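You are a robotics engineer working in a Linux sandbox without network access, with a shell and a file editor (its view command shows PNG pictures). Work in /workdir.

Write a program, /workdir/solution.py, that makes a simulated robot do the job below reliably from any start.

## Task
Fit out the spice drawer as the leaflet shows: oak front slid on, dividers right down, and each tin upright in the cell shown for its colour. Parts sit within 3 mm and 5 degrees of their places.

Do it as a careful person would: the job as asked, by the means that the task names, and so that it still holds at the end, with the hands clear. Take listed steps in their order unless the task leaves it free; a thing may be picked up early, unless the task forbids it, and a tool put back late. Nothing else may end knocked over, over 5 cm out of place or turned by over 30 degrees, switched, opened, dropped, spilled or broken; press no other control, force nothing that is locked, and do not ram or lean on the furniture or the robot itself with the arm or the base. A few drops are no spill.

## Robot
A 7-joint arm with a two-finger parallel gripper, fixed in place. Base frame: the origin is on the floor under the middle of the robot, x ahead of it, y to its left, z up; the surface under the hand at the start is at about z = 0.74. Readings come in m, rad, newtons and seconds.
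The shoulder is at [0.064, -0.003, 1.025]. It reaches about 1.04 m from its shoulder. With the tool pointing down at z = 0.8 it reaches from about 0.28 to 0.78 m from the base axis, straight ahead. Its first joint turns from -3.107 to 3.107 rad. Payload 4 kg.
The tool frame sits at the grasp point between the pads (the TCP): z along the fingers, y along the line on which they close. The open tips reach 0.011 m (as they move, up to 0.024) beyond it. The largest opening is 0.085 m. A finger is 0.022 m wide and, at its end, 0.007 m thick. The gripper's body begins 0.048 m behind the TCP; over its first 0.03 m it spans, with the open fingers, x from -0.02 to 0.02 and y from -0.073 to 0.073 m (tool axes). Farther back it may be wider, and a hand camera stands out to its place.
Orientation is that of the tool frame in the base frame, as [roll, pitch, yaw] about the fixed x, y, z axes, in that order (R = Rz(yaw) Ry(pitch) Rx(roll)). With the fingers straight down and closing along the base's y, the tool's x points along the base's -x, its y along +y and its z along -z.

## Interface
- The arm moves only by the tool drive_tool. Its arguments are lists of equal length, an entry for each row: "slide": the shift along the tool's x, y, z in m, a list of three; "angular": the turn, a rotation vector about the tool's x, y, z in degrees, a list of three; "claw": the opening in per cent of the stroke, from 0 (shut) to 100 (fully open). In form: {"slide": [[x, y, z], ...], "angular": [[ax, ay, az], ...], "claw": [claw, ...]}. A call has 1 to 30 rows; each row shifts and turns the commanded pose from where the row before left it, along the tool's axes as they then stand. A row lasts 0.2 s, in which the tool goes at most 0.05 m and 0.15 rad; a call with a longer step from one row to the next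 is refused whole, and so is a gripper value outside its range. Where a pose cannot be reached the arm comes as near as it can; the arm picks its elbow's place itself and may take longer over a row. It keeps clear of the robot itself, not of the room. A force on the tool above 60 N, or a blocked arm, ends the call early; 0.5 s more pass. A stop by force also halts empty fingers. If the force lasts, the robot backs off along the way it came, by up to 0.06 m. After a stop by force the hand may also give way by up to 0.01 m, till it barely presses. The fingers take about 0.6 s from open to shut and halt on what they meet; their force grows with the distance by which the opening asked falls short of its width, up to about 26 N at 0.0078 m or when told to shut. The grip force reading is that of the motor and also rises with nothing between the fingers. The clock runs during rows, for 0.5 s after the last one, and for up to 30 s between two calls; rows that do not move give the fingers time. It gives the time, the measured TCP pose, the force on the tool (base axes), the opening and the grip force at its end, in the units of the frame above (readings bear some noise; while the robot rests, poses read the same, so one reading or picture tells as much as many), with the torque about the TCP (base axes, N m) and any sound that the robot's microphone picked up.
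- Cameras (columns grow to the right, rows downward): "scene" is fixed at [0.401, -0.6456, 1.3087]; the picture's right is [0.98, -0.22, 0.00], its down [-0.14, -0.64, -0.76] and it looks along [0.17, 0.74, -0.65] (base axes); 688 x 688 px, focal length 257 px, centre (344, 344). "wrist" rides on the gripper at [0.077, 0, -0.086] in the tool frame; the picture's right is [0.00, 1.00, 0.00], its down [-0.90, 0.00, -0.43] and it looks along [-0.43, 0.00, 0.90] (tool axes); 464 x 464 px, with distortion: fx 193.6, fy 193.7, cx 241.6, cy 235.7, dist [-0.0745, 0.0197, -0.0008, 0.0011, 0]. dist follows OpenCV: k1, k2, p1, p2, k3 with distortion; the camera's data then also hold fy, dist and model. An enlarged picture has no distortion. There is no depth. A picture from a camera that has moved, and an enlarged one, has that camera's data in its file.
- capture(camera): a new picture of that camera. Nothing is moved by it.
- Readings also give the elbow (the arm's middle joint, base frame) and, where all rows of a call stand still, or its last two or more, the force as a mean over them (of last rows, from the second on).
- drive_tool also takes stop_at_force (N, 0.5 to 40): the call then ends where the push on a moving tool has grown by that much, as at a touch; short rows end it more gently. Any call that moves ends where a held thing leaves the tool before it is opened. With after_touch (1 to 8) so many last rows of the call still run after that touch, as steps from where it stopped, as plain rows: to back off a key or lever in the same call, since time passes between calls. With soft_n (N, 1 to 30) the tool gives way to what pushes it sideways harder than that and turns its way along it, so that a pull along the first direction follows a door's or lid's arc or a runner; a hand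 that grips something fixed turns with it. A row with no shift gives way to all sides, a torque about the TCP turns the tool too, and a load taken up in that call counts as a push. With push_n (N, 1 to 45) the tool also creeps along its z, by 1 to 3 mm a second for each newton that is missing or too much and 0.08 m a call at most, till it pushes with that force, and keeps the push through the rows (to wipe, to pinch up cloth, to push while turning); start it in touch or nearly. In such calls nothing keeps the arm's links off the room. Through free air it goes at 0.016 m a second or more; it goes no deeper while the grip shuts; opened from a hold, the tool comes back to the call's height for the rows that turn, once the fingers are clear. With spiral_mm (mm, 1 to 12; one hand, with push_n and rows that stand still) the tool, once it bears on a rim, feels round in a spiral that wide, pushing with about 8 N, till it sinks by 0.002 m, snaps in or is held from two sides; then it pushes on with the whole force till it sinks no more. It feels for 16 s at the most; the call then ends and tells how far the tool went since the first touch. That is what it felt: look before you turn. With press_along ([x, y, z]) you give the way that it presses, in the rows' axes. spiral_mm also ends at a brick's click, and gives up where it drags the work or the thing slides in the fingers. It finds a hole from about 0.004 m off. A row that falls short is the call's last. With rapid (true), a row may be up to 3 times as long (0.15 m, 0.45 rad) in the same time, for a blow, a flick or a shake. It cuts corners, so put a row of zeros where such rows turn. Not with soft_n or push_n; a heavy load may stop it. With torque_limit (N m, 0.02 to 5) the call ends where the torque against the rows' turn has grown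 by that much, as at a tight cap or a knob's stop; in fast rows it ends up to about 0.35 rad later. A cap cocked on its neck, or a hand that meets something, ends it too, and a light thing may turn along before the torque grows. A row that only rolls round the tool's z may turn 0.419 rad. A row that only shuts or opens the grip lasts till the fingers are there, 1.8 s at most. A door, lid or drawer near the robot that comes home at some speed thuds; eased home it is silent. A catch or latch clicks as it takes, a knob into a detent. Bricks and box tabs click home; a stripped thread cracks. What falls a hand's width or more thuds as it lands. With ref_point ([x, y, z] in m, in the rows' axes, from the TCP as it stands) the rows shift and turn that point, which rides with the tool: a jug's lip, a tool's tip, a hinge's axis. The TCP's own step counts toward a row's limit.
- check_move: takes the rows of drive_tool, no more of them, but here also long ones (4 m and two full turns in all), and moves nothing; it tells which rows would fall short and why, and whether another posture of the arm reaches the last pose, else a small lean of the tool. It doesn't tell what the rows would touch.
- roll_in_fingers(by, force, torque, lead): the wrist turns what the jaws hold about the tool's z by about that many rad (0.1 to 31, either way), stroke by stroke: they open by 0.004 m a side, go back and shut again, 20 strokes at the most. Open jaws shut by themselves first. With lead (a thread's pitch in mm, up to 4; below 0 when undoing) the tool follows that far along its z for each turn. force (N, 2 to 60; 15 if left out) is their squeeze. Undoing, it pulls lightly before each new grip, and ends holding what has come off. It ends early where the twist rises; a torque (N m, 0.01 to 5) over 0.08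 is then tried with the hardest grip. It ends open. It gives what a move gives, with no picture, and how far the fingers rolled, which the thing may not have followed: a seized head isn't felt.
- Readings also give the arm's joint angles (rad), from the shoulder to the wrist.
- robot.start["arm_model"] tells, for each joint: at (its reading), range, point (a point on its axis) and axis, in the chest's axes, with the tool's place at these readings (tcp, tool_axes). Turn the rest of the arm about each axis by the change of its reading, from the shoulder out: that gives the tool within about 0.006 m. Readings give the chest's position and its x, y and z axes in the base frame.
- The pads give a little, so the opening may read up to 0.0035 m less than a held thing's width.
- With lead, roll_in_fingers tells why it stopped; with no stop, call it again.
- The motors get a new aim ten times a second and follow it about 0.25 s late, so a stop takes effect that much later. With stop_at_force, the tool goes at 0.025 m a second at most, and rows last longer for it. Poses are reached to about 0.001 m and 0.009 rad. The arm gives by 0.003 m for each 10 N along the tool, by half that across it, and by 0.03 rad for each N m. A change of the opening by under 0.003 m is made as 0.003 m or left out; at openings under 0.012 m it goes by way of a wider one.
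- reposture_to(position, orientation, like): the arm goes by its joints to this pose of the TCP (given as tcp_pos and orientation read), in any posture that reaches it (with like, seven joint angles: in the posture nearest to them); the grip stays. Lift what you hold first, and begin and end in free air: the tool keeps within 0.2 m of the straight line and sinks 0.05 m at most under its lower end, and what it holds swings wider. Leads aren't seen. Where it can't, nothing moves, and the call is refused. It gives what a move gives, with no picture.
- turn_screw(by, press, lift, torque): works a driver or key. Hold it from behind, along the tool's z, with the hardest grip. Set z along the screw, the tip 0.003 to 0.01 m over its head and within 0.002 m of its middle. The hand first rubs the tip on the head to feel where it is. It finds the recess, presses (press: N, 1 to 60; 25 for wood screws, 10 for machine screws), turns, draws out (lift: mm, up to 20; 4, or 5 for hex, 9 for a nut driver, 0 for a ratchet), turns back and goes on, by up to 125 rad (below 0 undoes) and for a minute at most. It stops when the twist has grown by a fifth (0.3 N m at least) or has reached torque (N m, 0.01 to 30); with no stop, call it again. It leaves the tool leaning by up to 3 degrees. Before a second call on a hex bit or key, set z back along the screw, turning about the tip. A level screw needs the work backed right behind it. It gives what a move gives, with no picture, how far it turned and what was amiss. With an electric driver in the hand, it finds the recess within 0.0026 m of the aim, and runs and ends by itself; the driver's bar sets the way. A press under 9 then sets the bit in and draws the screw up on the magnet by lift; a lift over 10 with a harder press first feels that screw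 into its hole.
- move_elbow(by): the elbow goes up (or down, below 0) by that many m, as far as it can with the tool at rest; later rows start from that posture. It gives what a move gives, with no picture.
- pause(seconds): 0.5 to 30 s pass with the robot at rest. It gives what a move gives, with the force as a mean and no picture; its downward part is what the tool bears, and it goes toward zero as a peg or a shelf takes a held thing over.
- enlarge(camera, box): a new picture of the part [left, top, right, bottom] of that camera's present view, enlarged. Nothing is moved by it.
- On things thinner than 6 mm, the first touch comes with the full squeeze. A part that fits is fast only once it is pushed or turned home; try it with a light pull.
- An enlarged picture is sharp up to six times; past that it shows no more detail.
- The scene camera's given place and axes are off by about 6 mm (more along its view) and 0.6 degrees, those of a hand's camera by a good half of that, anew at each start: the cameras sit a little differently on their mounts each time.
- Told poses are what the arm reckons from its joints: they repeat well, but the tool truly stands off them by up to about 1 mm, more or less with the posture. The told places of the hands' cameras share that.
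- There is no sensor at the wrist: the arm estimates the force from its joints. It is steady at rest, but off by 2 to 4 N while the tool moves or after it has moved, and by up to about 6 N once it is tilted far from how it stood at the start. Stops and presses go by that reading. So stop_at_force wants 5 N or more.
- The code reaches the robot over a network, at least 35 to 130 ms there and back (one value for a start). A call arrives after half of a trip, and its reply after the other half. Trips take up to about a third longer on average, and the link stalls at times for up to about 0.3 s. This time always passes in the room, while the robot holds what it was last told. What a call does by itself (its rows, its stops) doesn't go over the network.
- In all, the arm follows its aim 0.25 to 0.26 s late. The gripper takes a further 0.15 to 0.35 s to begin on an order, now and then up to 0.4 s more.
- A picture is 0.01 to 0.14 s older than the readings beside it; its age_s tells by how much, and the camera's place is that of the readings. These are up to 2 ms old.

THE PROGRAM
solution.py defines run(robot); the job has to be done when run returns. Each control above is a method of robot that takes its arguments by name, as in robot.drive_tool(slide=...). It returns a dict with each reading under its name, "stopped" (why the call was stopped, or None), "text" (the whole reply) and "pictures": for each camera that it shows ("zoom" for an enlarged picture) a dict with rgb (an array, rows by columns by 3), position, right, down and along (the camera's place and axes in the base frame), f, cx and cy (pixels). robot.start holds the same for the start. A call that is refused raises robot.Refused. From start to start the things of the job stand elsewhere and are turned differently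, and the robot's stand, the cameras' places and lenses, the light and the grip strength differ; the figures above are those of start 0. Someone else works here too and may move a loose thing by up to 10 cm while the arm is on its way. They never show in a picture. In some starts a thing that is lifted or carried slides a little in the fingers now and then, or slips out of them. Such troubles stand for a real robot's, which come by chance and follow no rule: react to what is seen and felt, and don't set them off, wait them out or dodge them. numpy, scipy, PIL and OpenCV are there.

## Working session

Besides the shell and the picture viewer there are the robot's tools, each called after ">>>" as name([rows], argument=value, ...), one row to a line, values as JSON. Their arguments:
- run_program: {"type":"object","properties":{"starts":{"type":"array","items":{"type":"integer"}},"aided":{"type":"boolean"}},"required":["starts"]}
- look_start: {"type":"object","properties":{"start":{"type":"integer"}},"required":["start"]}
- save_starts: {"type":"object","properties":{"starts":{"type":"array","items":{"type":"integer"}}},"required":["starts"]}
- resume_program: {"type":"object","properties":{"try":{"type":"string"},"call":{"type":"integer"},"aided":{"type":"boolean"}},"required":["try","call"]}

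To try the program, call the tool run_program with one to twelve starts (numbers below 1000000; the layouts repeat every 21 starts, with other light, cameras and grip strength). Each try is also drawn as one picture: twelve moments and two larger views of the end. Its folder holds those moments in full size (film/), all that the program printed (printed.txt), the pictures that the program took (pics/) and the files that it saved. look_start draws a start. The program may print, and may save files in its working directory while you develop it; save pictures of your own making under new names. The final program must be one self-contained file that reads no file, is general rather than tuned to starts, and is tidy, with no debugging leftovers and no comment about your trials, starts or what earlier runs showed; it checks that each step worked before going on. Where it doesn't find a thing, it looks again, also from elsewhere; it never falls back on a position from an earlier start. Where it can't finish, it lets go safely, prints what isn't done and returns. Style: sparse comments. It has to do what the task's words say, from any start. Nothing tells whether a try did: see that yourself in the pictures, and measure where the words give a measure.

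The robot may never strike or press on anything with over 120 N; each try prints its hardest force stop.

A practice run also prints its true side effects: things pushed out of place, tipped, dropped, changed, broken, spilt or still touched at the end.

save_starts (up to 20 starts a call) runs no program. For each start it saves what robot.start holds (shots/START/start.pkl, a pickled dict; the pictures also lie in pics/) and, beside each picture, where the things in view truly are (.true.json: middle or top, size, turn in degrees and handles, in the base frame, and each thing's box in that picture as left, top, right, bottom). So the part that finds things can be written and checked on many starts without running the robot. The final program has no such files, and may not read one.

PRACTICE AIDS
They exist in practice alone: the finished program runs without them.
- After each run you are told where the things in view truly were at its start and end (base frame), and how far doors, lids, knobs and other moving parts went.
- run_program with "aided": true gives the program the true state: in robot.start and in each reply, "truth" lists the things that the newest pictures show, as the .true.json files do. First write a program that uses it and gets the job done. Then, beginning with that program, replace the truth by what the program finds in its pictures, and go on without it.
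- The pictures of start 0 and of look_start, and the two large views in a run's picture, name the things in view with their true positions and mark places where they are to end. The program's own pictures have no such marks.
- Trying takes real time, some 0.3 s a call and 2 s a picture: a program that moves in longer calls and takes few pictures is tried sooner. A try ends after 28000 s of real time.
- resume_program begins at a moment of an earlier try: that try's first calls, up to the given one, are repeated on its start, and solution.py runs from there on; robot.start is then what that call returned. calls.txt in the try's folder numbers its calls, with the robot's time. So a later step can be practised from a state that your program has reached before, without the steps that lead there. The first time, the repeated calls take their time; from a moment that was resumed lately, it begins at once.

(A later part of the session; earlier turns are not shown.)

```bash
cd /workdir && cat src/f_job.py
```

```text
# The tool's pose, the part's pose in the tool, the width held, the opening on the way in;
# the room that the hand has, and what is in its way.
Grasp = namedtuple('Grasp', 'cost tool held width opening room blocker', defaults=[None] * 4 + [0.0, None])

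# The tool's poses along the way, the part as it passes them, and the parts that have to make way.
Drag = namedtuple('Drag', 'tools ghosts blockers')

# Ways to put a part down, each with the number of grips that it then still needs to stand upright.
RESTS = [(0, frame())] + [(grips, frame(turn=side * np.pi / 2 * axis)) for grips, axis in ((1, Y), (2, X)) for side in (1, -1)]
GRIP_COST = 5


def rests(shape, held, opening):
    """Those ways that leave the hand pointing well down and clear of the table."""
    for grips, rest in RESTS:
        tool = rest @ inv(held)
        if tool[2, 2] < -np.cos(58 * DEG) and apply(tool, hand_points(opening))[:, 2].min() > apply(rest, shape.hull())[:, 2].min():
            # By its grooves, the front comes upright in one go.
            yield grips - int(shape is FRONT_KIND.whole and rest[2, 1] > 0.5), rest


def pinch(base, width, depth, slant):
    """The tool over the base, closing along its y and slanted about that, with the fingers' foremost corner so deep."""
    pad = (0.01 * np.cos(slant) + 0.011 * abs(np.sin(slant)) - depth) * Z
    return base @ tool_down(pad, 0.0, slant) @ frame((0.01 - tip_reach(width)) * Z)


def tin_holds():
    """Holds from all sides: cost, the tool's pose in the tin's frame, width and openings."""
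    for slant, depth in itertools.product(np.arange(-150, 151, 7.5) * DEG, (0.017, 0.03, 0.042, 0.055, 0.068)):
        hold = tool_down(-depth * Z, 0.0, slant) @ frame((0.01 - tip_reach(TIN[0])) * Z)
        yield 0.3 * abs(slant) + 10 * abs(depth - 0.0425 + 0.02 * np.cos(slant)), hold, TIN[0], (0.078, 0.064)


def board_holds(kind):
    """Likewise for a board: by its faces, or from one face by its edges, its grooves or its finger pull."""
    (a, b), h = kind.whole.size[:2] / 2, kind.whole.size[2]
    xs, on_face = (0.015, -0.015, 0.045, -0.045), {side: frame((0, side * b, 0), -side * np.pi / 2 * X) for side in (1, -1)}
    rims = [frame((x, 0, -h * k), k * np.pi * X) for x in xs for k in (0, 1)]
    rims += [frame((side * a, 0, -h / 2), side * np.pi / 2 * Y) for side in (1, -1)]
    spots = [(cost, rim, 2 * b, depth, (2 * b + 0.02, 2 * b + 0.012)) for rim in rims for cost, depth in ((0, 0.022), (0.7, 0.013))]
    if kind is FRONT_KIND:
        spots += [(0.7, frame(-0.052 * Z) @ on_face[1] @ frame(turn=np.pi / 2 * Z), 0.068, 0.0055, (0.073,)),
                  (0.7, frame(-(h + PULL[2]) / 2 * Z) @ on_face[-1], h - PULL[2], 0.0055, (0.085,))]
    else:
        spots += [(0.7, frame((x, 0, -h / 2)) @ face, h, 0.0055, (h + 0.012, h + 0.006)) for x in xs for face in on_face.values()]
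    for (cost, base, width, depth, openings), slant, spin in itertools.product(spots, np.arange(-45, 46, 7.5) * DEG, (0, np.pi)):
        hold = pinch(base @ frame(turn=spin * Z), width, depth, slant)
        yield cost + 5 * abs(base[0, 3]), hold, width, openings


class Job(Scene):
    """Handles the parts; trim is added to the aim in the drawer, to make up for how far off the tins have landed."""

    def __init__(self, robot):
        super().__init__(robot)
        self.trim, self.grasp = np.zeros(3), None
        self.failed, self.asides, self.reserved = [], [], []

    def best_place(self, step, held):
        """Of the step's places, the handiest for a part that is held that way, after how far it lies out of reach."""
        ways = []
        for angle in step.turns:
            place = step.place @ frame(turn=angle * DEG * Z)
            tool = raised(self.drawer.pose @ place, step.entry + 0.015) @ inv(held)
            ways.append((max(-self.arm.spare_reach(tool), 0), abs(self.arm.split(tool)[1]), place))
        return min(ways, key=lambda way: 100 * way[0] + way[1])[::2]

    def can_get_to(self, tool):
        """Whether the arm reaches the pose, and also the way there from above."""
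        before = tool @ frame(-0.06 * Z)
        return all(map(self.arm.can_reach, (tool, self.arm.within_reach(before), self.arm.within_reach(self.high(before)))))

    def fallen_grasps(self, part):
        """Ways to take a part that does not stand; a tin is taken with the jaws closing on the level."""
        if part.kind is TIN_KIND:
            axis = frame(part.pose[:3, 3], np.arctan2(*part.pose[1::-1, 2]) * Z) @ frame(turn=tilt(part.pose) * Y)
            bases = [axis @ frame(turn=spin * Z) for spin in np.arange(0, 360, 15) * DEG]
            bases, holds = [base for base in bases if abs(base[2, 1]) < 0.3], tin_holds()
        else:
            # A board that is a little askew to the fingers turns to fit them.
            bases = [raised(turned_about(part.pose, part.middle(), skew * part.pose[:3, 0]), 0.02 * abs(skew))
                     for skew in (0, 3 * DEG, -3 * DEG)]
            holds = board_holds(part.kind)
        for (cost, hold, width, openings), base in itertools.product(holds, bases):
            tool = base @ hold
            cost += 10 * np.linalg.norm(np.cross(base[:3, 2], part.pose[:3, 2]))
            if tool[2, 2] < -np.cos(58 * DEG) and self.can_get_to(tool):
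                grips, rest = next(rests(part.kind.whole, inv(hold), openings[0]), (0, None))
                yaw = abs(self.arm.split(tool)[1])
                palm = hand_points(openings[-1])[hand_points(openings[-1])[:, 2] < -0.02]
                if rest is not None and yaw < 150 * DEG and part.distance(apply(tool, palm)).min() > 0.002:
                    cost += GRIP_COST * grips + 2 + tool[2, 2] + (rest @ hold)[2, 2] + yaw / 10
                    for k, opening in enumerate(openings):
                        yield Grasp(cost + 0.2 * k, tool, inv(hold), width, opening)

    def grasps(self, part):
        """Ways to take a part that stands; far out, the hand tips towards it."""
        if part.kind is TIN_KIND:
            azimuth = self.arm.azimuth(part.pose) - heading(part.pose)
            bases = [(part.pose @ frame(turn=(azimuth + a * DEG) * Z), 0.0, 0.027, abs(a) / 300) for a in range(-120, 121, 15)]
            openings = (0.072, 0.062)
        elif part.kind is FRONT_KIND:
            bases, openings = [(part.pose, x, 0.03, abs(x) * 20) for x in (0, -0.015, 0.015)], (0.046, 0.036)
        else:
            depths = ((0.02 if part.kind is SHORT_KIND else 0.027, 0), (0.008, 1.5))
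            bases, openings = [(part.pose @ frame(turn=a * Z), 0.0, *depth) for a in (0, np.pi) for depth in depths], (0.022,)
        step = next(step for step in self.todo if step.kind is part.kind)
        for (base, x, depth, cost), lean in itertools.product(bases, np.array([0, 8, -8, 16, -16, 24, -24]) * DEG):
            hold = pinch(frame(x * X), part.size[1], depth, lean)
            cost += 200 * self.best_place(step, inv(hold))[0]
            pad, inward = apply(hold, (tip_reach(part.size[1]) - 0.01) * Z), np.sign(apply(inv(base), self.arm.shoulder)[1])
            for tip in np.arange(0, 20) * DEG:
                tool = base @ turned_about(hold, pad, -inward * tip * X)
                if self.arm.spare_reach(raised(tool, 0.015)) > 0:
                    for k, opening in enumerate(openings):
                        yield Grasp(cost + abs(lean) + 5 * tip + 0.2 * k, tool, inv(hold), part.size[1], opening)
                    break

    def plan_grasp(self, part, worst=np.inf):
        """The best grasp, given the room for the hand and those that have failed before."""
        best = Grasp(worst)
        for grasp in sorted(self.fallen_grasps(part) if part.tipped() else self.grasps(part), key=lambda grasp: grasp.cost):
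            if grasp.cost > best.cost:
                break
            hand = hand_points(grasp.opening)
            room, nearest = self.clearance(apply(grasp.tool, np.vstack([hand, hand[::3] - 0.03 * Z, hand[::3] - 0.06 * Z])), part)
            cost = grasp.cost + 100 * max(0.014 - room, 0) + 1000 * max(0.004 - room, 0)
            cost += sum(alike(tool, grasp.tool, 0.01) for tool in self.failed)
            if cost < best.cost:
                best = grasp._replace(cost=cost, room=room, blocker=nearest if room < 0.002 else None)
        return best

    def grasp_for(self, part):
        grasp = self.plan_grasp(part)
        if grasp.tool is None:
            raise Trouble(f'the {part.kind.name} is out of reach')
        log('grasp', part.kind.name, round(grasp.cost, 2), grasp.tool[:3, 3], 'yaw', round(heading(grasp.tool) / DEG), 'lean', self.arm.split(grasp.tool)[0] / DEG, grasp.width, grasp.opening, 'pad', inv(grasp.held)[:3, 3] * 1e3)  # DEV
        return grasp

    def holds_it(self):
        return -max(0.0035, 0.1 * self.grasp.width) < self.arm.width - self.grasp.width

    def move(self, *tools, **options):
        """Moves the tool and checks that what it holds is still there; False if it met something."""
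        arm, part = self.arm, self.part
        done = arm.go(*tools, **options)
        if part and (not self.holds_it() or 'left the tool' in (arm.stopped or '')):
            self.part, arm.load = None, np.zeros(3)
            part.pose = arm.pose @ self.held
            raise Slipped(f'the {part.kind.name} slipped out of the fingers')
        if not done and 'stop_at_force' not in options:
            raise Trouble('the arm did not get where it was sent')
        return done

    def carry(self, *poses, **options):
        """Moves the held part through these poses of its own."""
        return self.move(*[pose @ inv(self.held) for pose in poses], **options)

    def travel(self, tool, **options):
        if abs(self.arm.joints[2]) > 1.3 and not self.part:
            self.arm.unwind(tool_down((0.5, 0, TABLE + 0.3), 0.0))
        self.move(*self.way_to(tool), **options)

    def locate(self, part):
        """Looks at a standing part from where the hand will come down on it."""
        name, tool = part.kind.name, self.grasp_for(part).tool
        if part.kind is not TIN_KIND:
            # From over its middle, both ends of a board show as clean outlines.
            tool = self.view_from(part.pose[:3, 3] + 0.18 * Z, heading(tool))
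        self.travel(tool, width=0.08)
        tag('pre ' + name)  # DEV
        shot = self.eye.look(part.corners(0.015))
        guesses = search([shot], part.shape, around(part.pose, 0.012), part.pose[2, 3], [heading(part.pose)], 2, 0.001, 0.003)
        guesses = [frame(guess[:3, 3], part.pose[:3, :3]) for guess in guesses]
        pose, score = best_fit([shot], part.shape, [part.pose] + guesses, ON_TABLE)
        log('pre', pose[:3, 3], 'moved', (pose[:3, 3] - part.pose[:3, 3]) * 1e3, round(wrap(heading(pose) - heading(part.pose)) / DEG, 2), 'support', round(score, 2))  # DEV
        if score < 0.25:
            raise Trouble(f'the {name} is no longer where it was')
        part.pose = pose
        tag('wide')  # DEV
        self.notice(self.eye.look(apply(frame(pose[:3, 3]), box_corners((-0.1, -0.1, 0), (0.1, 0.1, 0)))), pose)

    def pick(self, part):
        arm, name, grasp = self.arm, part.kind.name, self.grasp_for(part)
        self.grasp, self.lost = grasp, [part] + [other for other in self.lost if other is not part]
        self.failed.append(grasp.tool)
        before = grasp.tool @ frame(-0.06 * Z)
        self.travel(before, width=grasp.opening, wait=2)
        if not self.move(before, grasp.tool, stop_at_force=8):
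            raise Trouble(f'something is in the way of the {name}')
        # To catch a flat divider's edges, the fingertips have to scrape along what it lies on.
        sink = 0.004 * (grasp.width == LONG[2])
        arm.go(raised(arm.aim, grasp.tool[2, 3] - sink - arm.pose[2, 3]), free=False)
        arm.go(width=0.0, wait=7, free=False)
        if not self.holds_it() or arm.width > grasp.width + 0.003:
            raise Trouble(f'the fingers missed the {name}')
        self.part = part
        self.failed.pop()
        self.note_hold(frame((inv(arm.pose) @ grasp.tool)[:3, 3] * (X + Z)) @ grasp.held)
        self.move(raised(arm.aim, 0.02), step=0.006)
        self.move(self.high(arm.aim), step=0.02)

    def note_hold(self, held):
        self.held, self.arm.load = held, apply(held, -self.part.size[2] * Z)

    def measure_hold(self, also=np.zeros((0, 3))):
        """Sees how the part sits in the fingers; gives the picture, with the part masked out."""
        arm, kind = self.arm, self.part.kind
        top = apply(arm.pose @ self.held, kind.whole.outline()[0])
        top = top[apply(inv(arm.pose), top)[:, 0] > -0.03]
        foot = apply(arm.pose @ self.held, kind.whole.hull()) if kind is TIN_KIND else top + 0.008 * arm.pose[:3, 0]
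        tag('held ' + kind.name)  # DEV
        _REC['held'] = self.held.copy()  # DEV
        shot = self.eye.look(np.vstack([top, foot, also]))
        expected = shot.tool @ self.held
        if kind is TIN_KIND:
            guesses = [raised(expected, -slid) for slid in np.arange(0, 0.025, 0.004)]
            pose = best_fit([shot], kind.whole, guesses, (0.005, 0.0005, 0.002, 0.002, 0.002, 0.005))[0]
        else:
            pose = fit([shot], kind.whole, expected, (0.003, 0.0005, 0.0003, 0.002, 0.002, 0.005), (0.002, 0.001, 0.001))
        d = inv(expected) @ pose; log('hold', d[:3, 3] * 1e3, rotvec(d) / DEG, round(support([shot], kind.whole, pose), 2))  # DEV
        self.note_hold(inv(shot.tool) @ pose)
        shot.hide(apply(pose, kind.whole.hull()))
        return shot

    def follow_drawer(self, shot):
        drawer = fit(self.hide_seated([shot]), DRAWER_SHAPE, self.drawer.pose, (0.003, 0.003, 0, 0, 0, 0.01))
        score = support([shot], DRAWER_SHAPE, drawer)
        d = inv(self.drawer.pose) @ drawer; log('drawer now', d[:3, 3] * 1e3, rotvec(d) / DEG, round(score, 2))  # DEV
        if score < 0.15:
            raise Trouble('the drawer is no longer where it was')
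        self.drawer.pose = drawer

    def lower(self, pose, force, step=0.004):
        """Lowers the held part till it bears on something; gives how far above the pose that is."""
        self.carry(raised(pose, -0.004), step=step, stop_at_force=force, free=False)
        left = (self.arm.pose @ self.held)[2, 3] - pose[2, 3]
        log('lower left', round(left * 1e3, 1))  # DEV
        return left

    def release(self):
        arm = self.arm
        arm.go(width=min(self.grasp.width + 0.014, self.grasp.opening), wait=6, free=False)
        self.part, arm.load = None, np.zeros(3)
        self.move(arm.aim @ frame(-0.035 * Z), step=0.012)

    def set_down(self, pose):
        self.travel(pose @ inv(self.held))
        if self.carry(raised(pose, 0.008), stop_at_force=8):
            self.lower(raised(pose, -0.012), 7, 0.0015)
        self.part.pose = self.arm.pose @ self.held
        self.release()

    def places(self, rest):
        """Poses on the table for the held part in that attitude, each with its prop: a divider on end leans on a tin."""
< truncated lines 257-327 >
...         heapq.heappush(queue, (cost + 2 + abs(da) + 2000 * max(0.004 - room, 0), cells + [(a + da, b + db, 0)]))

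    def drag_tools(self, part, way):
        """The roomiest poses for the shut fingers along the way, and their room: on a flat board, behind one that leans."""
        arm, choices = self.arm, []
        spot = part.size[1] / 2 * Z if part.flat() else -unit(way[-1]) * (part.size[0] / 2 + 0.018) - 0.004 * Z
        spot, across = spot + part.middle() + tip_reach(0) * Z, np.cross(Z, part.pose[:3, 0])
        for up, off, k in itertools.product((0, 0.007, -0.007), (0, 0.004, -0.004), range(4)):
            tool = tool_down(spot + up * part.pose[:3, 2] + off * across, heading(part.pose) + k * np.pi / 2)
            if abs(arm.split(tool)[1]) < 140 * DEG:
                farthest = frame(min(way, key=lambda shift: arm.spare_reach(frame(shift) @ tool)))
                tool = inv(farthest) @ arm.within_reach(farthest @ tool)
                room = self.distance(apply(tool, hand_points(0.0)) + way[::2, None])
                choices.append(([frame(shift) @ tool for shift in way], min(room, 0.008)))
        return max(choices, key=lambda choice: choice[1])

    def plan_drag(self, part):
        """How to slide a board over the table to where it can be taken, if the drawer or the rack hems it in."""
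        body, bare, drags = part.body(), copy.copy(self), []
        bare.loose = []
        if part.kind is TIN_KIND or abs(part.pose[2, 0]) > 0.2 or body[:, 2].min() > TABLE + 0.004 or bare.distance(body) > 0.012:
            return None
        if all(gap(tool, part.pose) > 0.09 for tool in self.failed) and bare.plan_grasp(part).room > 0.004:
            return None
        for way in itertools.islice(bare.drag_ways(part), 16):
            ghosts = [Part(part.kind, frame(shift) @ part.pose) for shift in way]
            grasp, (tools, room) = bare.plan_grasp(ghosts[-1]), bare.drag_tools(part, way)
            if room > -0.002 and grasp.room > 0.007:
                swept = np.vstack([ghost.body() for ghost in ghosts] + [apply(tool, hand_points(0.0)) for tool in tools]
                                  + [apply(grasp.tool, hand_points(grasp.opening))])
                blockers = [other for other in self.loose if other is not part and other.distance(swept).min() < 0.006]
                drags.append(Drag(tools, ghosts, blockers))
        return min(drags, key=lambda drag: len(drag.blockers), default=None)

    def drag(self, part, tools):
        arm, name = self.arm, part.kind.name
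        self.lost.append(copy.copy(part))
        log('drag', name, tools[0][:3, 3], tools[-1][:3, 3], arm.split(tools[0]), part.flat())  # DEV
        self.travel(tools[0], width=0.0)
        self.move(raised(tools[0], -0.008 * part.flat()), stop_at_force=6, free=False)
        touch = arm.pose[2, 3] - tools[0][2, 3]
        if touch > 0.009:
            raise Trouble(f'something is in the way of the {name}')
        if part.flat():
            self.move(*[raised(tool, touch - 0.003) for tool in tools], step=0.008, free=False)
        else:
            self.move(*[raised(tool, touch + 0.001) for tool in tools], stop_at_force=10)
        part.pose = frame((arm.pose - tools[0])[:3, 3] * (X + Y)) @ part.pose
        if not self.examine(part):
            raise Trouble(f'the {name} has not slid along')

    def make_room(self, step, part):
        """Stands the part and all fallen tins up, and puts aside what is in the way of the fingers or in the part's place."""
        place = self.seat(step).body()
        for _ in range(10):
            awkward = [other for other in self.loose if (other.tipped() and (other is part or other.kind is TIN_KIND))
                       or (other is not part and other.distance(place).min() < 0.004)]
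            target = max(awkward, key=lambda other: other.middle()[2], default=part)
            grasp, drag = self.plan_grasp(target), self.plan_drag(target)
            self.reserved = drag.ghosts if drag else []
            if drag and drag.blockers:
                self.stand_aside(min(drag.blockers, key=lambda other: self.plan_grasp(other).cost))
            elif drag:
                self.drag(target, drag.tools)
            elif grasp.blocker in self.loose and self.plan_grasp(grasp.blocker).cost < grasp.cost:
                self.stand_aside(grasp.blocker)
                if target.tipped() and not self.examine(target):
                    break
            elif awkward:
                self.stand_aside(target)
            else:
                return
        raise Trouble(f'the way to the {step.name} is not clear')

    def level(self, place):
        """Presses the held part onto something flat, which sets it straight in the fingers."""
        arm, size = self.arm, self.part.size
        if self.part.kind is FRONT_KIND:
            rest = self.drawer.pose @ frame(0.02 * X) @ place
        else:
            rests = [self.drawer.pose @ frame((0, side * (DRAWER[1] - WALL) / 2, size[2]), a * Z)
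                     for side in (1, -1) for a in (0, np.pi)]
            rest = min(rests, key=lambda r: abs(arm.split(r @ inv(self.held))[1]) + np.linalg.norm(r[:2, 3]))
        self.travel(rest @ inv(self.held))
        self.carry(raised(rest, 0.02), stop_at_force=8)
        left = self.lower(raised(rest, -0.012), 20, 0.002) - 0.012
        self.note_hold(inv(arm.pose) @ raised(arm.pose @ self.held, -left))
        log('level', round(left * 1e3, 1))  # DEV

    def weave_in(self, seat, step):
        """Starts a part into its grooves, weaving about as it sinks so that both sides find their way; False if they don't."""
        rows = np.arange(1, 58)
        weave = np.c_[np.sin(rows * np.pi / 5), np.sin(rows * np.pi / 2)] * 0.0012
        way = np.c_[weave, step.entry - np.linspace(-0.0025, 0.005, len(rows))]
        # The front keeps off the drawer till it is past the rim.
        off = -0.002 * Y * (step.kind is FRONT_KIND)
        way = [off + (step.entry + 0.008) * Z, off + way[0] * Z] + list(way + np.outer(np.clip(1 - rows / 12, 0, 1), off))
        done = self.carry(*[seat @ frame(point) for point in way], stop_at_force=12, free=False)
        return done and self.arm.pose[2, 3] - self.arm.aim[2, 3] < 0.002

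    def look_at_place(self, seat):
        """Looks from beside it whether the place of the held part is clear."""
        tool = self.high(self.drawer.pose @ frame(-0.07 * X) @ inv(self.drawer.pose) @ seat @ inv(self.held))
        self.travel(tool @ frame(-0.06 * X))
        tag('place')  # DEV
        shot = self.eye.look(apply(seat, self.part.shape.corners(0.05)))
        shot.hide(apply(shot.tool @ self.held, self.part.shape.hull()))
        self.notice(shot, seat)

    def insert(self, step, askew):
        arm, kind = self.arm, step.kind
        place = self.best_place(step, self.held)[1]
        if kind is FRONT_KIND:
            self.look_at_place(self.drawer.pose @ place)
        for attempt in range(4):
            if (askew or attempt) and kind is not TIN_KIND:
                self.level(place)
            seat = self.drawer.pose @ place
            self.travel(seat @ inv(self.held))
            self.carry(raised(seat, step.entry + 0.015), step=0.015, stop_at_force=8)
            self.follow_drawer(self.measure_hold(apply(seat, box_corners((-0.03, -0.07, 0), (0.03, 0.07, 0)))))
            seat = frame(self.trim) @ self.drawer.pose @ place
            if kind is TIN_KIND or self.weave_in(seat, step):
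                # The fingers on a short divider have to stop above the long one.
                end, allowed = (0.027, -0.001) if kind is SHORT_KIND else (0.0, 0.012)
                if self.lower(raised(seat, end), 10) < allowed:
                    self.loose.remove(self.part)
                    self.part.pose = seat
                    return self.release()
            log('RETRY', step.name)  # DEV
            self.move(self.high(arm.aim), step=0.01)
        raise Trouble(f'the {step.name} does not go in')

    def press(self, step):
        """Pushes on the top of a board with the shut fingers, harder if need be; gives how far above its place it stays."""
        arm, seat = self.arm, self.seat(step).pose
        yaw = heading(arm.aim) - wrap(heading(arm.aim) - heading(seat), np.pi)
        tool = raised(tool_down(seat[:3, 3], yaw), tip_reach(0))
        self.move(raised(tool, max(0.03, arm.aim[2, 3] - tool[2, 3])), width=0.0, wait=4)
        for force, beyond in ((10, 0.005), (16, 0.005), (24, 0.007)):
            self.move(raised(tool, -beyond), step=0.005, stop_at_force=force, free=False)
            left = arm.pose[2, 3] - tool[2, 3]
            log('press left', round(left * 1e3, 1))  # DEV
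            self.move(raised(arm.aim, 0.02))
            if left < 0.002:
                break
        return left

    def inspect(self, step):
        """Looks straight down on a part's place; gives how far off it sits."""
        seat, shape = self.seat(step), step.kind.seated
        yaw = np.clip(self.arm.split(self.arm.aim)[1], -100 * DEG, 100 * DEG) + self.arm.azimuth(seat.pose)
        beside = 0.04 * seat.pose[:3, 1] * -1 * (step.kind is FRONT_KIND)
        self.travel(self.view_from(seat.pose[:3, 3] + beside + 0.17 * Z, yaw), width=0.07)
        tag('after ' + step.name)  # DEV
        shot = self.eye.look(apply(seat.pose, box_corners((-0.09, -0.08, 0), (0.09, 0.08, 0))))
        # A divider's ends are out of sight in the grooves.
        lengthwise = 0.003 * (step.kind in (TIN_KIND, FRONT_KIND))
        pose, score = best_fit([shot], shape, [seat.pose], (lengthwise, 0.003, 0, 0, 0, 0.01))
        if step.kind is TIN_KIND or step.kind is FRONT_KIND:
            shot.hide(apply(pose, shape.hull()))
        self.follow_drawer(shot)
        off = (pose - self.seat(step).pose)[:2, 3]
        log('inspect', step.name, off * 1e3, round(score, 2))  # DEV
        if score < 0.2:
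            raise Trouble(f'the {step.name} is not in its place')
        return off

    def centre(self, step, off):
        """Shuts the fingers on a tin along the diagonal of its cell that it is off by, which centres it."""
        arm, seat = self.arm, frame(self.trim) @ self.seat(step).pose
        tools = [seat @ tool_down((0, 0, tip_reach(TIN[0]) - 0.027), a * DEG) for a in step.turns]
        tool = max(tools, key=lambda t: abs(t[:2, 1] @ off) - 1e-5 * abs(arm.split(t)[1]))
        self.travel(tool, width=0.064)
        if self.move(tool, stop_at_force=8):
            arm.go(width=0.0, wait=6, free=False)
            arm.go(width=0.062, wait=6, free=False)
        self.move(raised(arm.aim, 0.035), step=0.012)

    def settle(self, step):
        """Checks that a part is in its place, and centres a tin that is a little off."""
        off = self.inspect(step)
        if step.kind is TIN_KIND:
            self.trim = np.clip(self.trim - 0.4 * np.r_[off, 0].clip(-0.002, 0.002), -0.0015, 0.0015)
            for _ in range(3):
                if np.linalg.norm(off) > 0.0016:
                    self.centre(step, off)
                    off = self.inspect(step)
        elif np.linalg.norm(off) > 0.004:
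            off = self.inspect(step)
        if np.linalg.norm(off) > (0.0028 if step.kind is TIN_KIND else 0.004):
            raise Trouble(f'the {step.name} is not in its place')

    def review(self):
        """Looks at each tin once more; one that has been shifted is centred, or else has to be done again."""
        for step in [step for step in self.done if step.kind is TIN_KIND]:
            self.done.remove(step)
            self.todo.append(step)
            if np.linalg.norm(self.inspect(step)) > 0.0022:
                self.settle(step)
            self.done.append(self.todo.pop())

    def fit_part(self, step):
        parts = [part for part in self.loose if part.kind is step.kind]
        if step.kind is TIN_KIND:
            part = self.choose_tin(step, parts)
        else:
            part = min(parts, key=lambda part: self.plan_grasp(part).cost, default=None)
        if not part:
            raise Missing(f'the {step.name} is not to be found')
        self.make_room(step, part)
        self.locate(part)
        for attempt in range(3):
            self.pick(part)
            try:
                self.measure_hold()
                self.insert(step, askew=attempt > 0)
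            except Slipped:
                # Right over its place, it may well have dropped in.
                seat = self.seat(step).pose
                if gap(part.pose, seat) > 0.01:
                    raise
                self.loose.remove(part)
                self.arm.go(self.high(self.arm.aim))
                if part.pose[2, 3] - seat[2, 3] > step.entry:
                    self.inspect(step)
            left = 0.0 if step.kind is TIN_KIND else self.press(step)
            if left < 0.0035:
                return self.settle(step)
            # A board that has jammed on its way down is drawn out again.
            part.pose = raised(self.seat(step).pose, left)
            self.loose.append(part)
        raise Trouble(f'the {step.name} does not go right down')

    def let_go(self):
        """Puts down what the hand holds, a board where it came from, and lifts the hand clear."""
        arm = self.arm
        try:
            if self.part:
                self.set_down(self.plan_aside() if self.part.kind is TIN_KIND else self.part.pose)
        except Trouble:
            self.part, arm.load = None, np.zeros(3)
        if not arm.claw:
            arm.go(width=min(arm.width + 0.014, 0.085), wait=5, free=False)
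        arm.go(self.high(arm.aim), step=0.02, wait=1)

    def run(self):
        known, setbacks = False, Counter()
        while True:
            # Tins don't depend on each other, so one that fails for good is left out.
            steps = [step for step in self.todo if setbacks[step.name] < 6 or step.kind is not TIN_KIND]
            if not steps or setbacks[steps[0].name] >= 6:
                break
            step = steps[0]
            try:
                if not known:
                    self.take_stock()
                    known = True
                self.fit_part(step)
                self.todo.remove(step)
                self.done.append(step)
                if not self.todo:
                    self.review()
            except Exception as trouble:
                if not isinstance(trouble, Trouble): import traceback; print(traceback.format_exc())  # DEV
                print(f'{step.name}: {trouble}')
                log('TROUBLE', round(self.arm.t, 1), trouble)  # DEV
                setbacks[step.name] += 3 if isinstance(trouble, Missing) else 1
                known = False
                self.let_go()
        if self.drawer:
            self.arm.go(*self.way_to(self.view_from(self.drawer.pose[:3, 3] + 0.35 * Z, 0.0)))
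        print('Not done: ' + ', '.join(step.name for step in self.todo) if self.todo else 'The drawer is fitted out.')


def run(robot):
    Job(robot).run()
```

```bash
cd /workdir && sed -n 255,330p src/f_job.py; cat src/a_geom.py | sed -n 1,130p
```

```text
    def places(self, rest):
        """Poses on the table for the held part in that attitude, each with its prop: a divider on end leans on a tin."""
        shape = self.part.kind.whole
        (length, thick), yaws = shape.size[:2], np.arange(0, 360, 15) * DEG
        if abs(rest[2, 0]) > 0.5 and thick < 0.01:
            lean = thick / length + 4 * DEG
            out = (TIN[0] + thick) / 2 + 0.002 + (TIN[2] - length / 2) * lean
            poses = [resting(shape, (0, side * out, 0), frame(turn=side * lean * X) @ rest) for side in (1, -1)]
            spots = [(tin, np.r_[tin.pose[:2, 3], TABLE]) for tin in self.loose if tin.kind is TIN_KIND and not tin.tipped()]
        else:
            poses = [resting(shape, (0, 0, 0), rest)]
            spots = [(None, spot) for spot in lattice(np.arange(0.4, 0.74, 0.035), np.arange(*AREA[2:], 0.035), [TABLE])]
        return [(prop, frame(spot, yaw * Z) @ pose) for prop, spot in spots for yaw in yaws for pose in poses]

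    def roomy_places(self, rest):
        """Those that are clear of all else, the roomiest and handiest first."""
        arm, body = self.arm, Part(self.part.kind, frame()).body()
        props, poses = zip(*self.places(rest))
        bodies = np.array([apply(pose, body[::len(body) // 60]) for pose in poses])
        # Other work lies on the table behind the drawer, so only the stretch beside and before it is used.
        ahead = apply(inv(self.drawer.pose), bodies)[..., 0]
        room = np.min([bodies[..., 0] - 0.34, ahead + 0.2, 0.53 - ahead], axis=(0, 2))
        for thing in self.things() + self.reserved + [self.seat(step) for step in self.todo]:
            room = np.minimum(room, thing.distance(bodies).min(1) + [prop is thing for prop in props])
        handy = self.drawer.pose @ frame(0.3 * X)
        ways = [(0.1 * gap(pose, handy) + 0.01 * abs(arm.split(pose @ inv(self.held))[1]) - min(spare, 0.06), pose)
                for pose, spare in zip(poses, room) if spare > 0.015]
        return [pose for _, pose in sorted(ways, key=lambda way: way[0])]

    def plan_aside(self):
        """Where to put the held part down: upright if the grip allows, else so that the next grip does better."""
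        arm, kind, hand = self.arm, self.part.kind, hand_points(self.grasp.opening)
        for detour, (grips, rest) in itertools.product((0, 1), rests(kind.whole, self.held, self.grasp.opening)):
            for pose in self.roomy_places(rest):
                tool = pose @ inv(self.held)
                if (abs(arm.split(tool)[1]) < 140 * DEG and self.can_get_to(tool)
                        and not any(alike(pose, former, 0.06) for former in self.asides)
                        and self.clearance(apply(tool, np.vstack([hand, hand[::3] - 0.035 * Z])))[0] > 0.007
                        and self.plan_grasp(Part(kind, pose), max(GRIP_COST * (grips + detour) - 1, 2)).tool is not None):
                    log('aside', pose[:3, 3], tilt(pose) / DEG, 'lean', arm.split(tool))  # DEV
                    self.asides += [pose] * bool(grips)
                    return pose
        raise Trouble(f'there is no room to put the {kind.name} down')

    def stand_aside(self, part):
        """Takes a part up and puts it down where there is room, as often as it takes to get it upright."""
        for _ in range(5):
            if not part.tipped():
                self.locate(part)
            self.pick(part)
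            self.set_down(self.plan_aside())
            if not self.examine(part):
                break
            if not part.tipped():
                return
        raise Trouble(f'the {part.kind.name} does not stand yet')

    def drag_ways(self, part):
        """Shifts that slide a board into the open, the shortest way first; one that leans only goes lengthwise."""
        axes = frame(turn=(heading(part.pose) - wrap(heading(part.pose) - heading(self.drawer.pose), np.pi / 2)) * Z)
        body, stride, queue, seen = part.body(), np.array([0.015, 0.005, 0]), [(0, [(0, 0, 0)])], set()
        least = min(self.distance(body), 0.003) - 0.004
        while queue:
            cost, cells = heapq.heappop(queue)
            a, b, _ = cells[-1]
            if (a, b) not in seen and abs(a) < 20 and abs(b) < 20:
                seen.add((a, b))
                way = apply(axes, cells * stride)
                room = self.distance(body + way[-1])
                if room > 0.012 and a % 2 == b % 6 == 0:
                    yield way
                for da, db in ((1, 0), (-1, 0), (0, 1), (0, -1))[:(room > least) * (4 if part.flat() else 2)]:
                    heapq.heappush(queue, (cost + 2 + abs(da) + 2000 * max(0.004 - room, 0), cells + [(a + da, b + db, 0)]))

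    def drag_tools(self, part, way):
        """The roomiest poses for the shut fingers along the way, and their room: on a flat board, behind one that leans."""
"""Fits out the spice drawer: oak front, long divider, short dividers, then the tins row by row."""
import copy
import functools
import heapq
import itertools
from collections import Counter, namedtuple

import cv2
import numpy as np
from scipy.fft import fft2, ifft2, next_fast_len
from scipy.optimize import linear_sum_assignment
from scipy.spatial.transform import Rotation

X, Y, Z = np.eye(3)
DEG = np.pi / 180
TABLE = 0.74
AREA = (0.24, 0.92, -0.74, 0.64)

# A part's frame lies in the middle of its top, z up, x along its length.
DRAWER = np.array([0.314, 0.134, 0.058])
FRONT = np.array([0.156, 0.018, 0.092])
PULL = np.array([0.100, 0.0065, 0.012])
RACK = np.array([0.257, 0.108, 0.018])
LONG = np.array([0.301, 0.006, 0.044])
SHORT = np.array([0.121, 0.006, 0.044])
TIN = np.array([0.048, 0.048, 0.085])
WALL, FLOOR, PITCH = 0.010, 0.007, 0.060
RACK_FLOOR, RACK_PITCH = 0.005, 0.038
GROOVES = PITCH * np.array([-1.5, -0.5, 0.5, 1.5])


def frame(position=(0, 0, 0), turn=(0, 0, 0)):
    pose = np.eye(4)
    pose[:3, :3] = turn if np.ndim(turn) == 2 else cv2.Rodrigues(np.array(turn, float))[0]
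    pose[:3, 3] = position
    return pose


def inv(pose):
    return frame(-pose[:3, :3].T @ pose[:3, 3], pose[:3, :3].T)


def apply(pose, points):
    return np.asarray(points) @ pose[:3, :3].T + pose[:3, 3]


def rotvec(pose):
    return Rotation.from_matrix(pose[:3, :3]).as_rotvec()


def unit(v):
    return v / (np.linalg.norm(v, axis=-1, keepdims=True) + 1e-12)


def wrap(angle, period=2 * np.pi):
    return (angle + period / 2) % period - period / 2


def heading(pose):
    return np.arctan2(pose[1, 0], pose[0, 0])


def tilt(pose):
    return np.arccos(np.clip(pose[2, 2], -1, 1))


def gap(a, b):
    return np.linalg.norm(a[:2, 3] - b[:2, 3])


def alike(a, b, within):
    move = inv(a) @ b
    return np.abs(move[:3, :3] - np.eye(3)).max() < 0.2 and np.abs(move[:3, 3]).max() < within


def around(pose, radius):
    x, y = pose[:2, 3]
    return x - radius, x + radius, y - radius, y + radius


def raised(pose, height):
    return frame(height * Z) @ pose


def turned_about(pose, pivot, turn):
    return frame(pivot, turn) @ frame(-np.asarray(pivot)) @ pose


def tool_down(position, yaw, lean=0.0):
    """Tool pose with its x (the camera's side) along yaw; a lean swings the fingers that way."""
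    return frame(position, yaw * Z) @ frame(turn=np.pi * X) @ frame(turn=lean * Y)


def lattice(xs, ys, zs):
    return np.array(list(itertools.product(xs, ys, zs)), float)


def box_corners(low, high):
    return lattice(*zip(low, high))


def tip_reach(width):
    return 0.057 * np.sqrt(1 - ((width / 2 - 0.006) / 0.057) ** 2) - 0.033


def hand_parts(width):
    """Corner sets of the convex pieces of the hand, in the tool frame; the camera comes last."""
    h, tip = width / 2, tip_reach(width)
    parts = []
    for side in (1, -1):
        knuckle = box_corners((-0.016, h, tip - 0.058), (0.016, h + 0.026, tip - 0.044))
        pieces = [box_corners((-0.011, h, tip - 0.044), (0.011, h + 0.008, tip)),
                  np.vstack([knuckle, box_corners((-0.02, h, tip - 0.044), (0.02, h + 0.012, tip - 0.038))]),
                  np.vstack([knuckle, box_corners((-0.02, 0.005, -0.09), (0.02, 0.074, -0.062))])]
        parts += [piece * [1, side, 1] for piece in pieces]
    return parts + [box_corners((-0.02, -0.04, -0.09), (0.02, 0.04, -0.046)),
                    box_corners((-0.062, -0.043, -0.2), (0.03, 0.043, -0.078)),
                    box_corners((0.06, -0.024, -0.115), (0.104, 0.024, -0.076))]


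@functools.lru_cache(None)
def hand_points(width):
    """Points all over the hand, in the tool frame."""
    points = []
    for part in hand_parts(width):
        for a, b in itertools.combinations(part, 2):
            points.append(np.linspace(a, b, int(np.linalg.norm(b - a) / 0.012) + 2))
    return np.unique(np.round(np.vstack(points) / 0.002), axis=0) * 0.002
```

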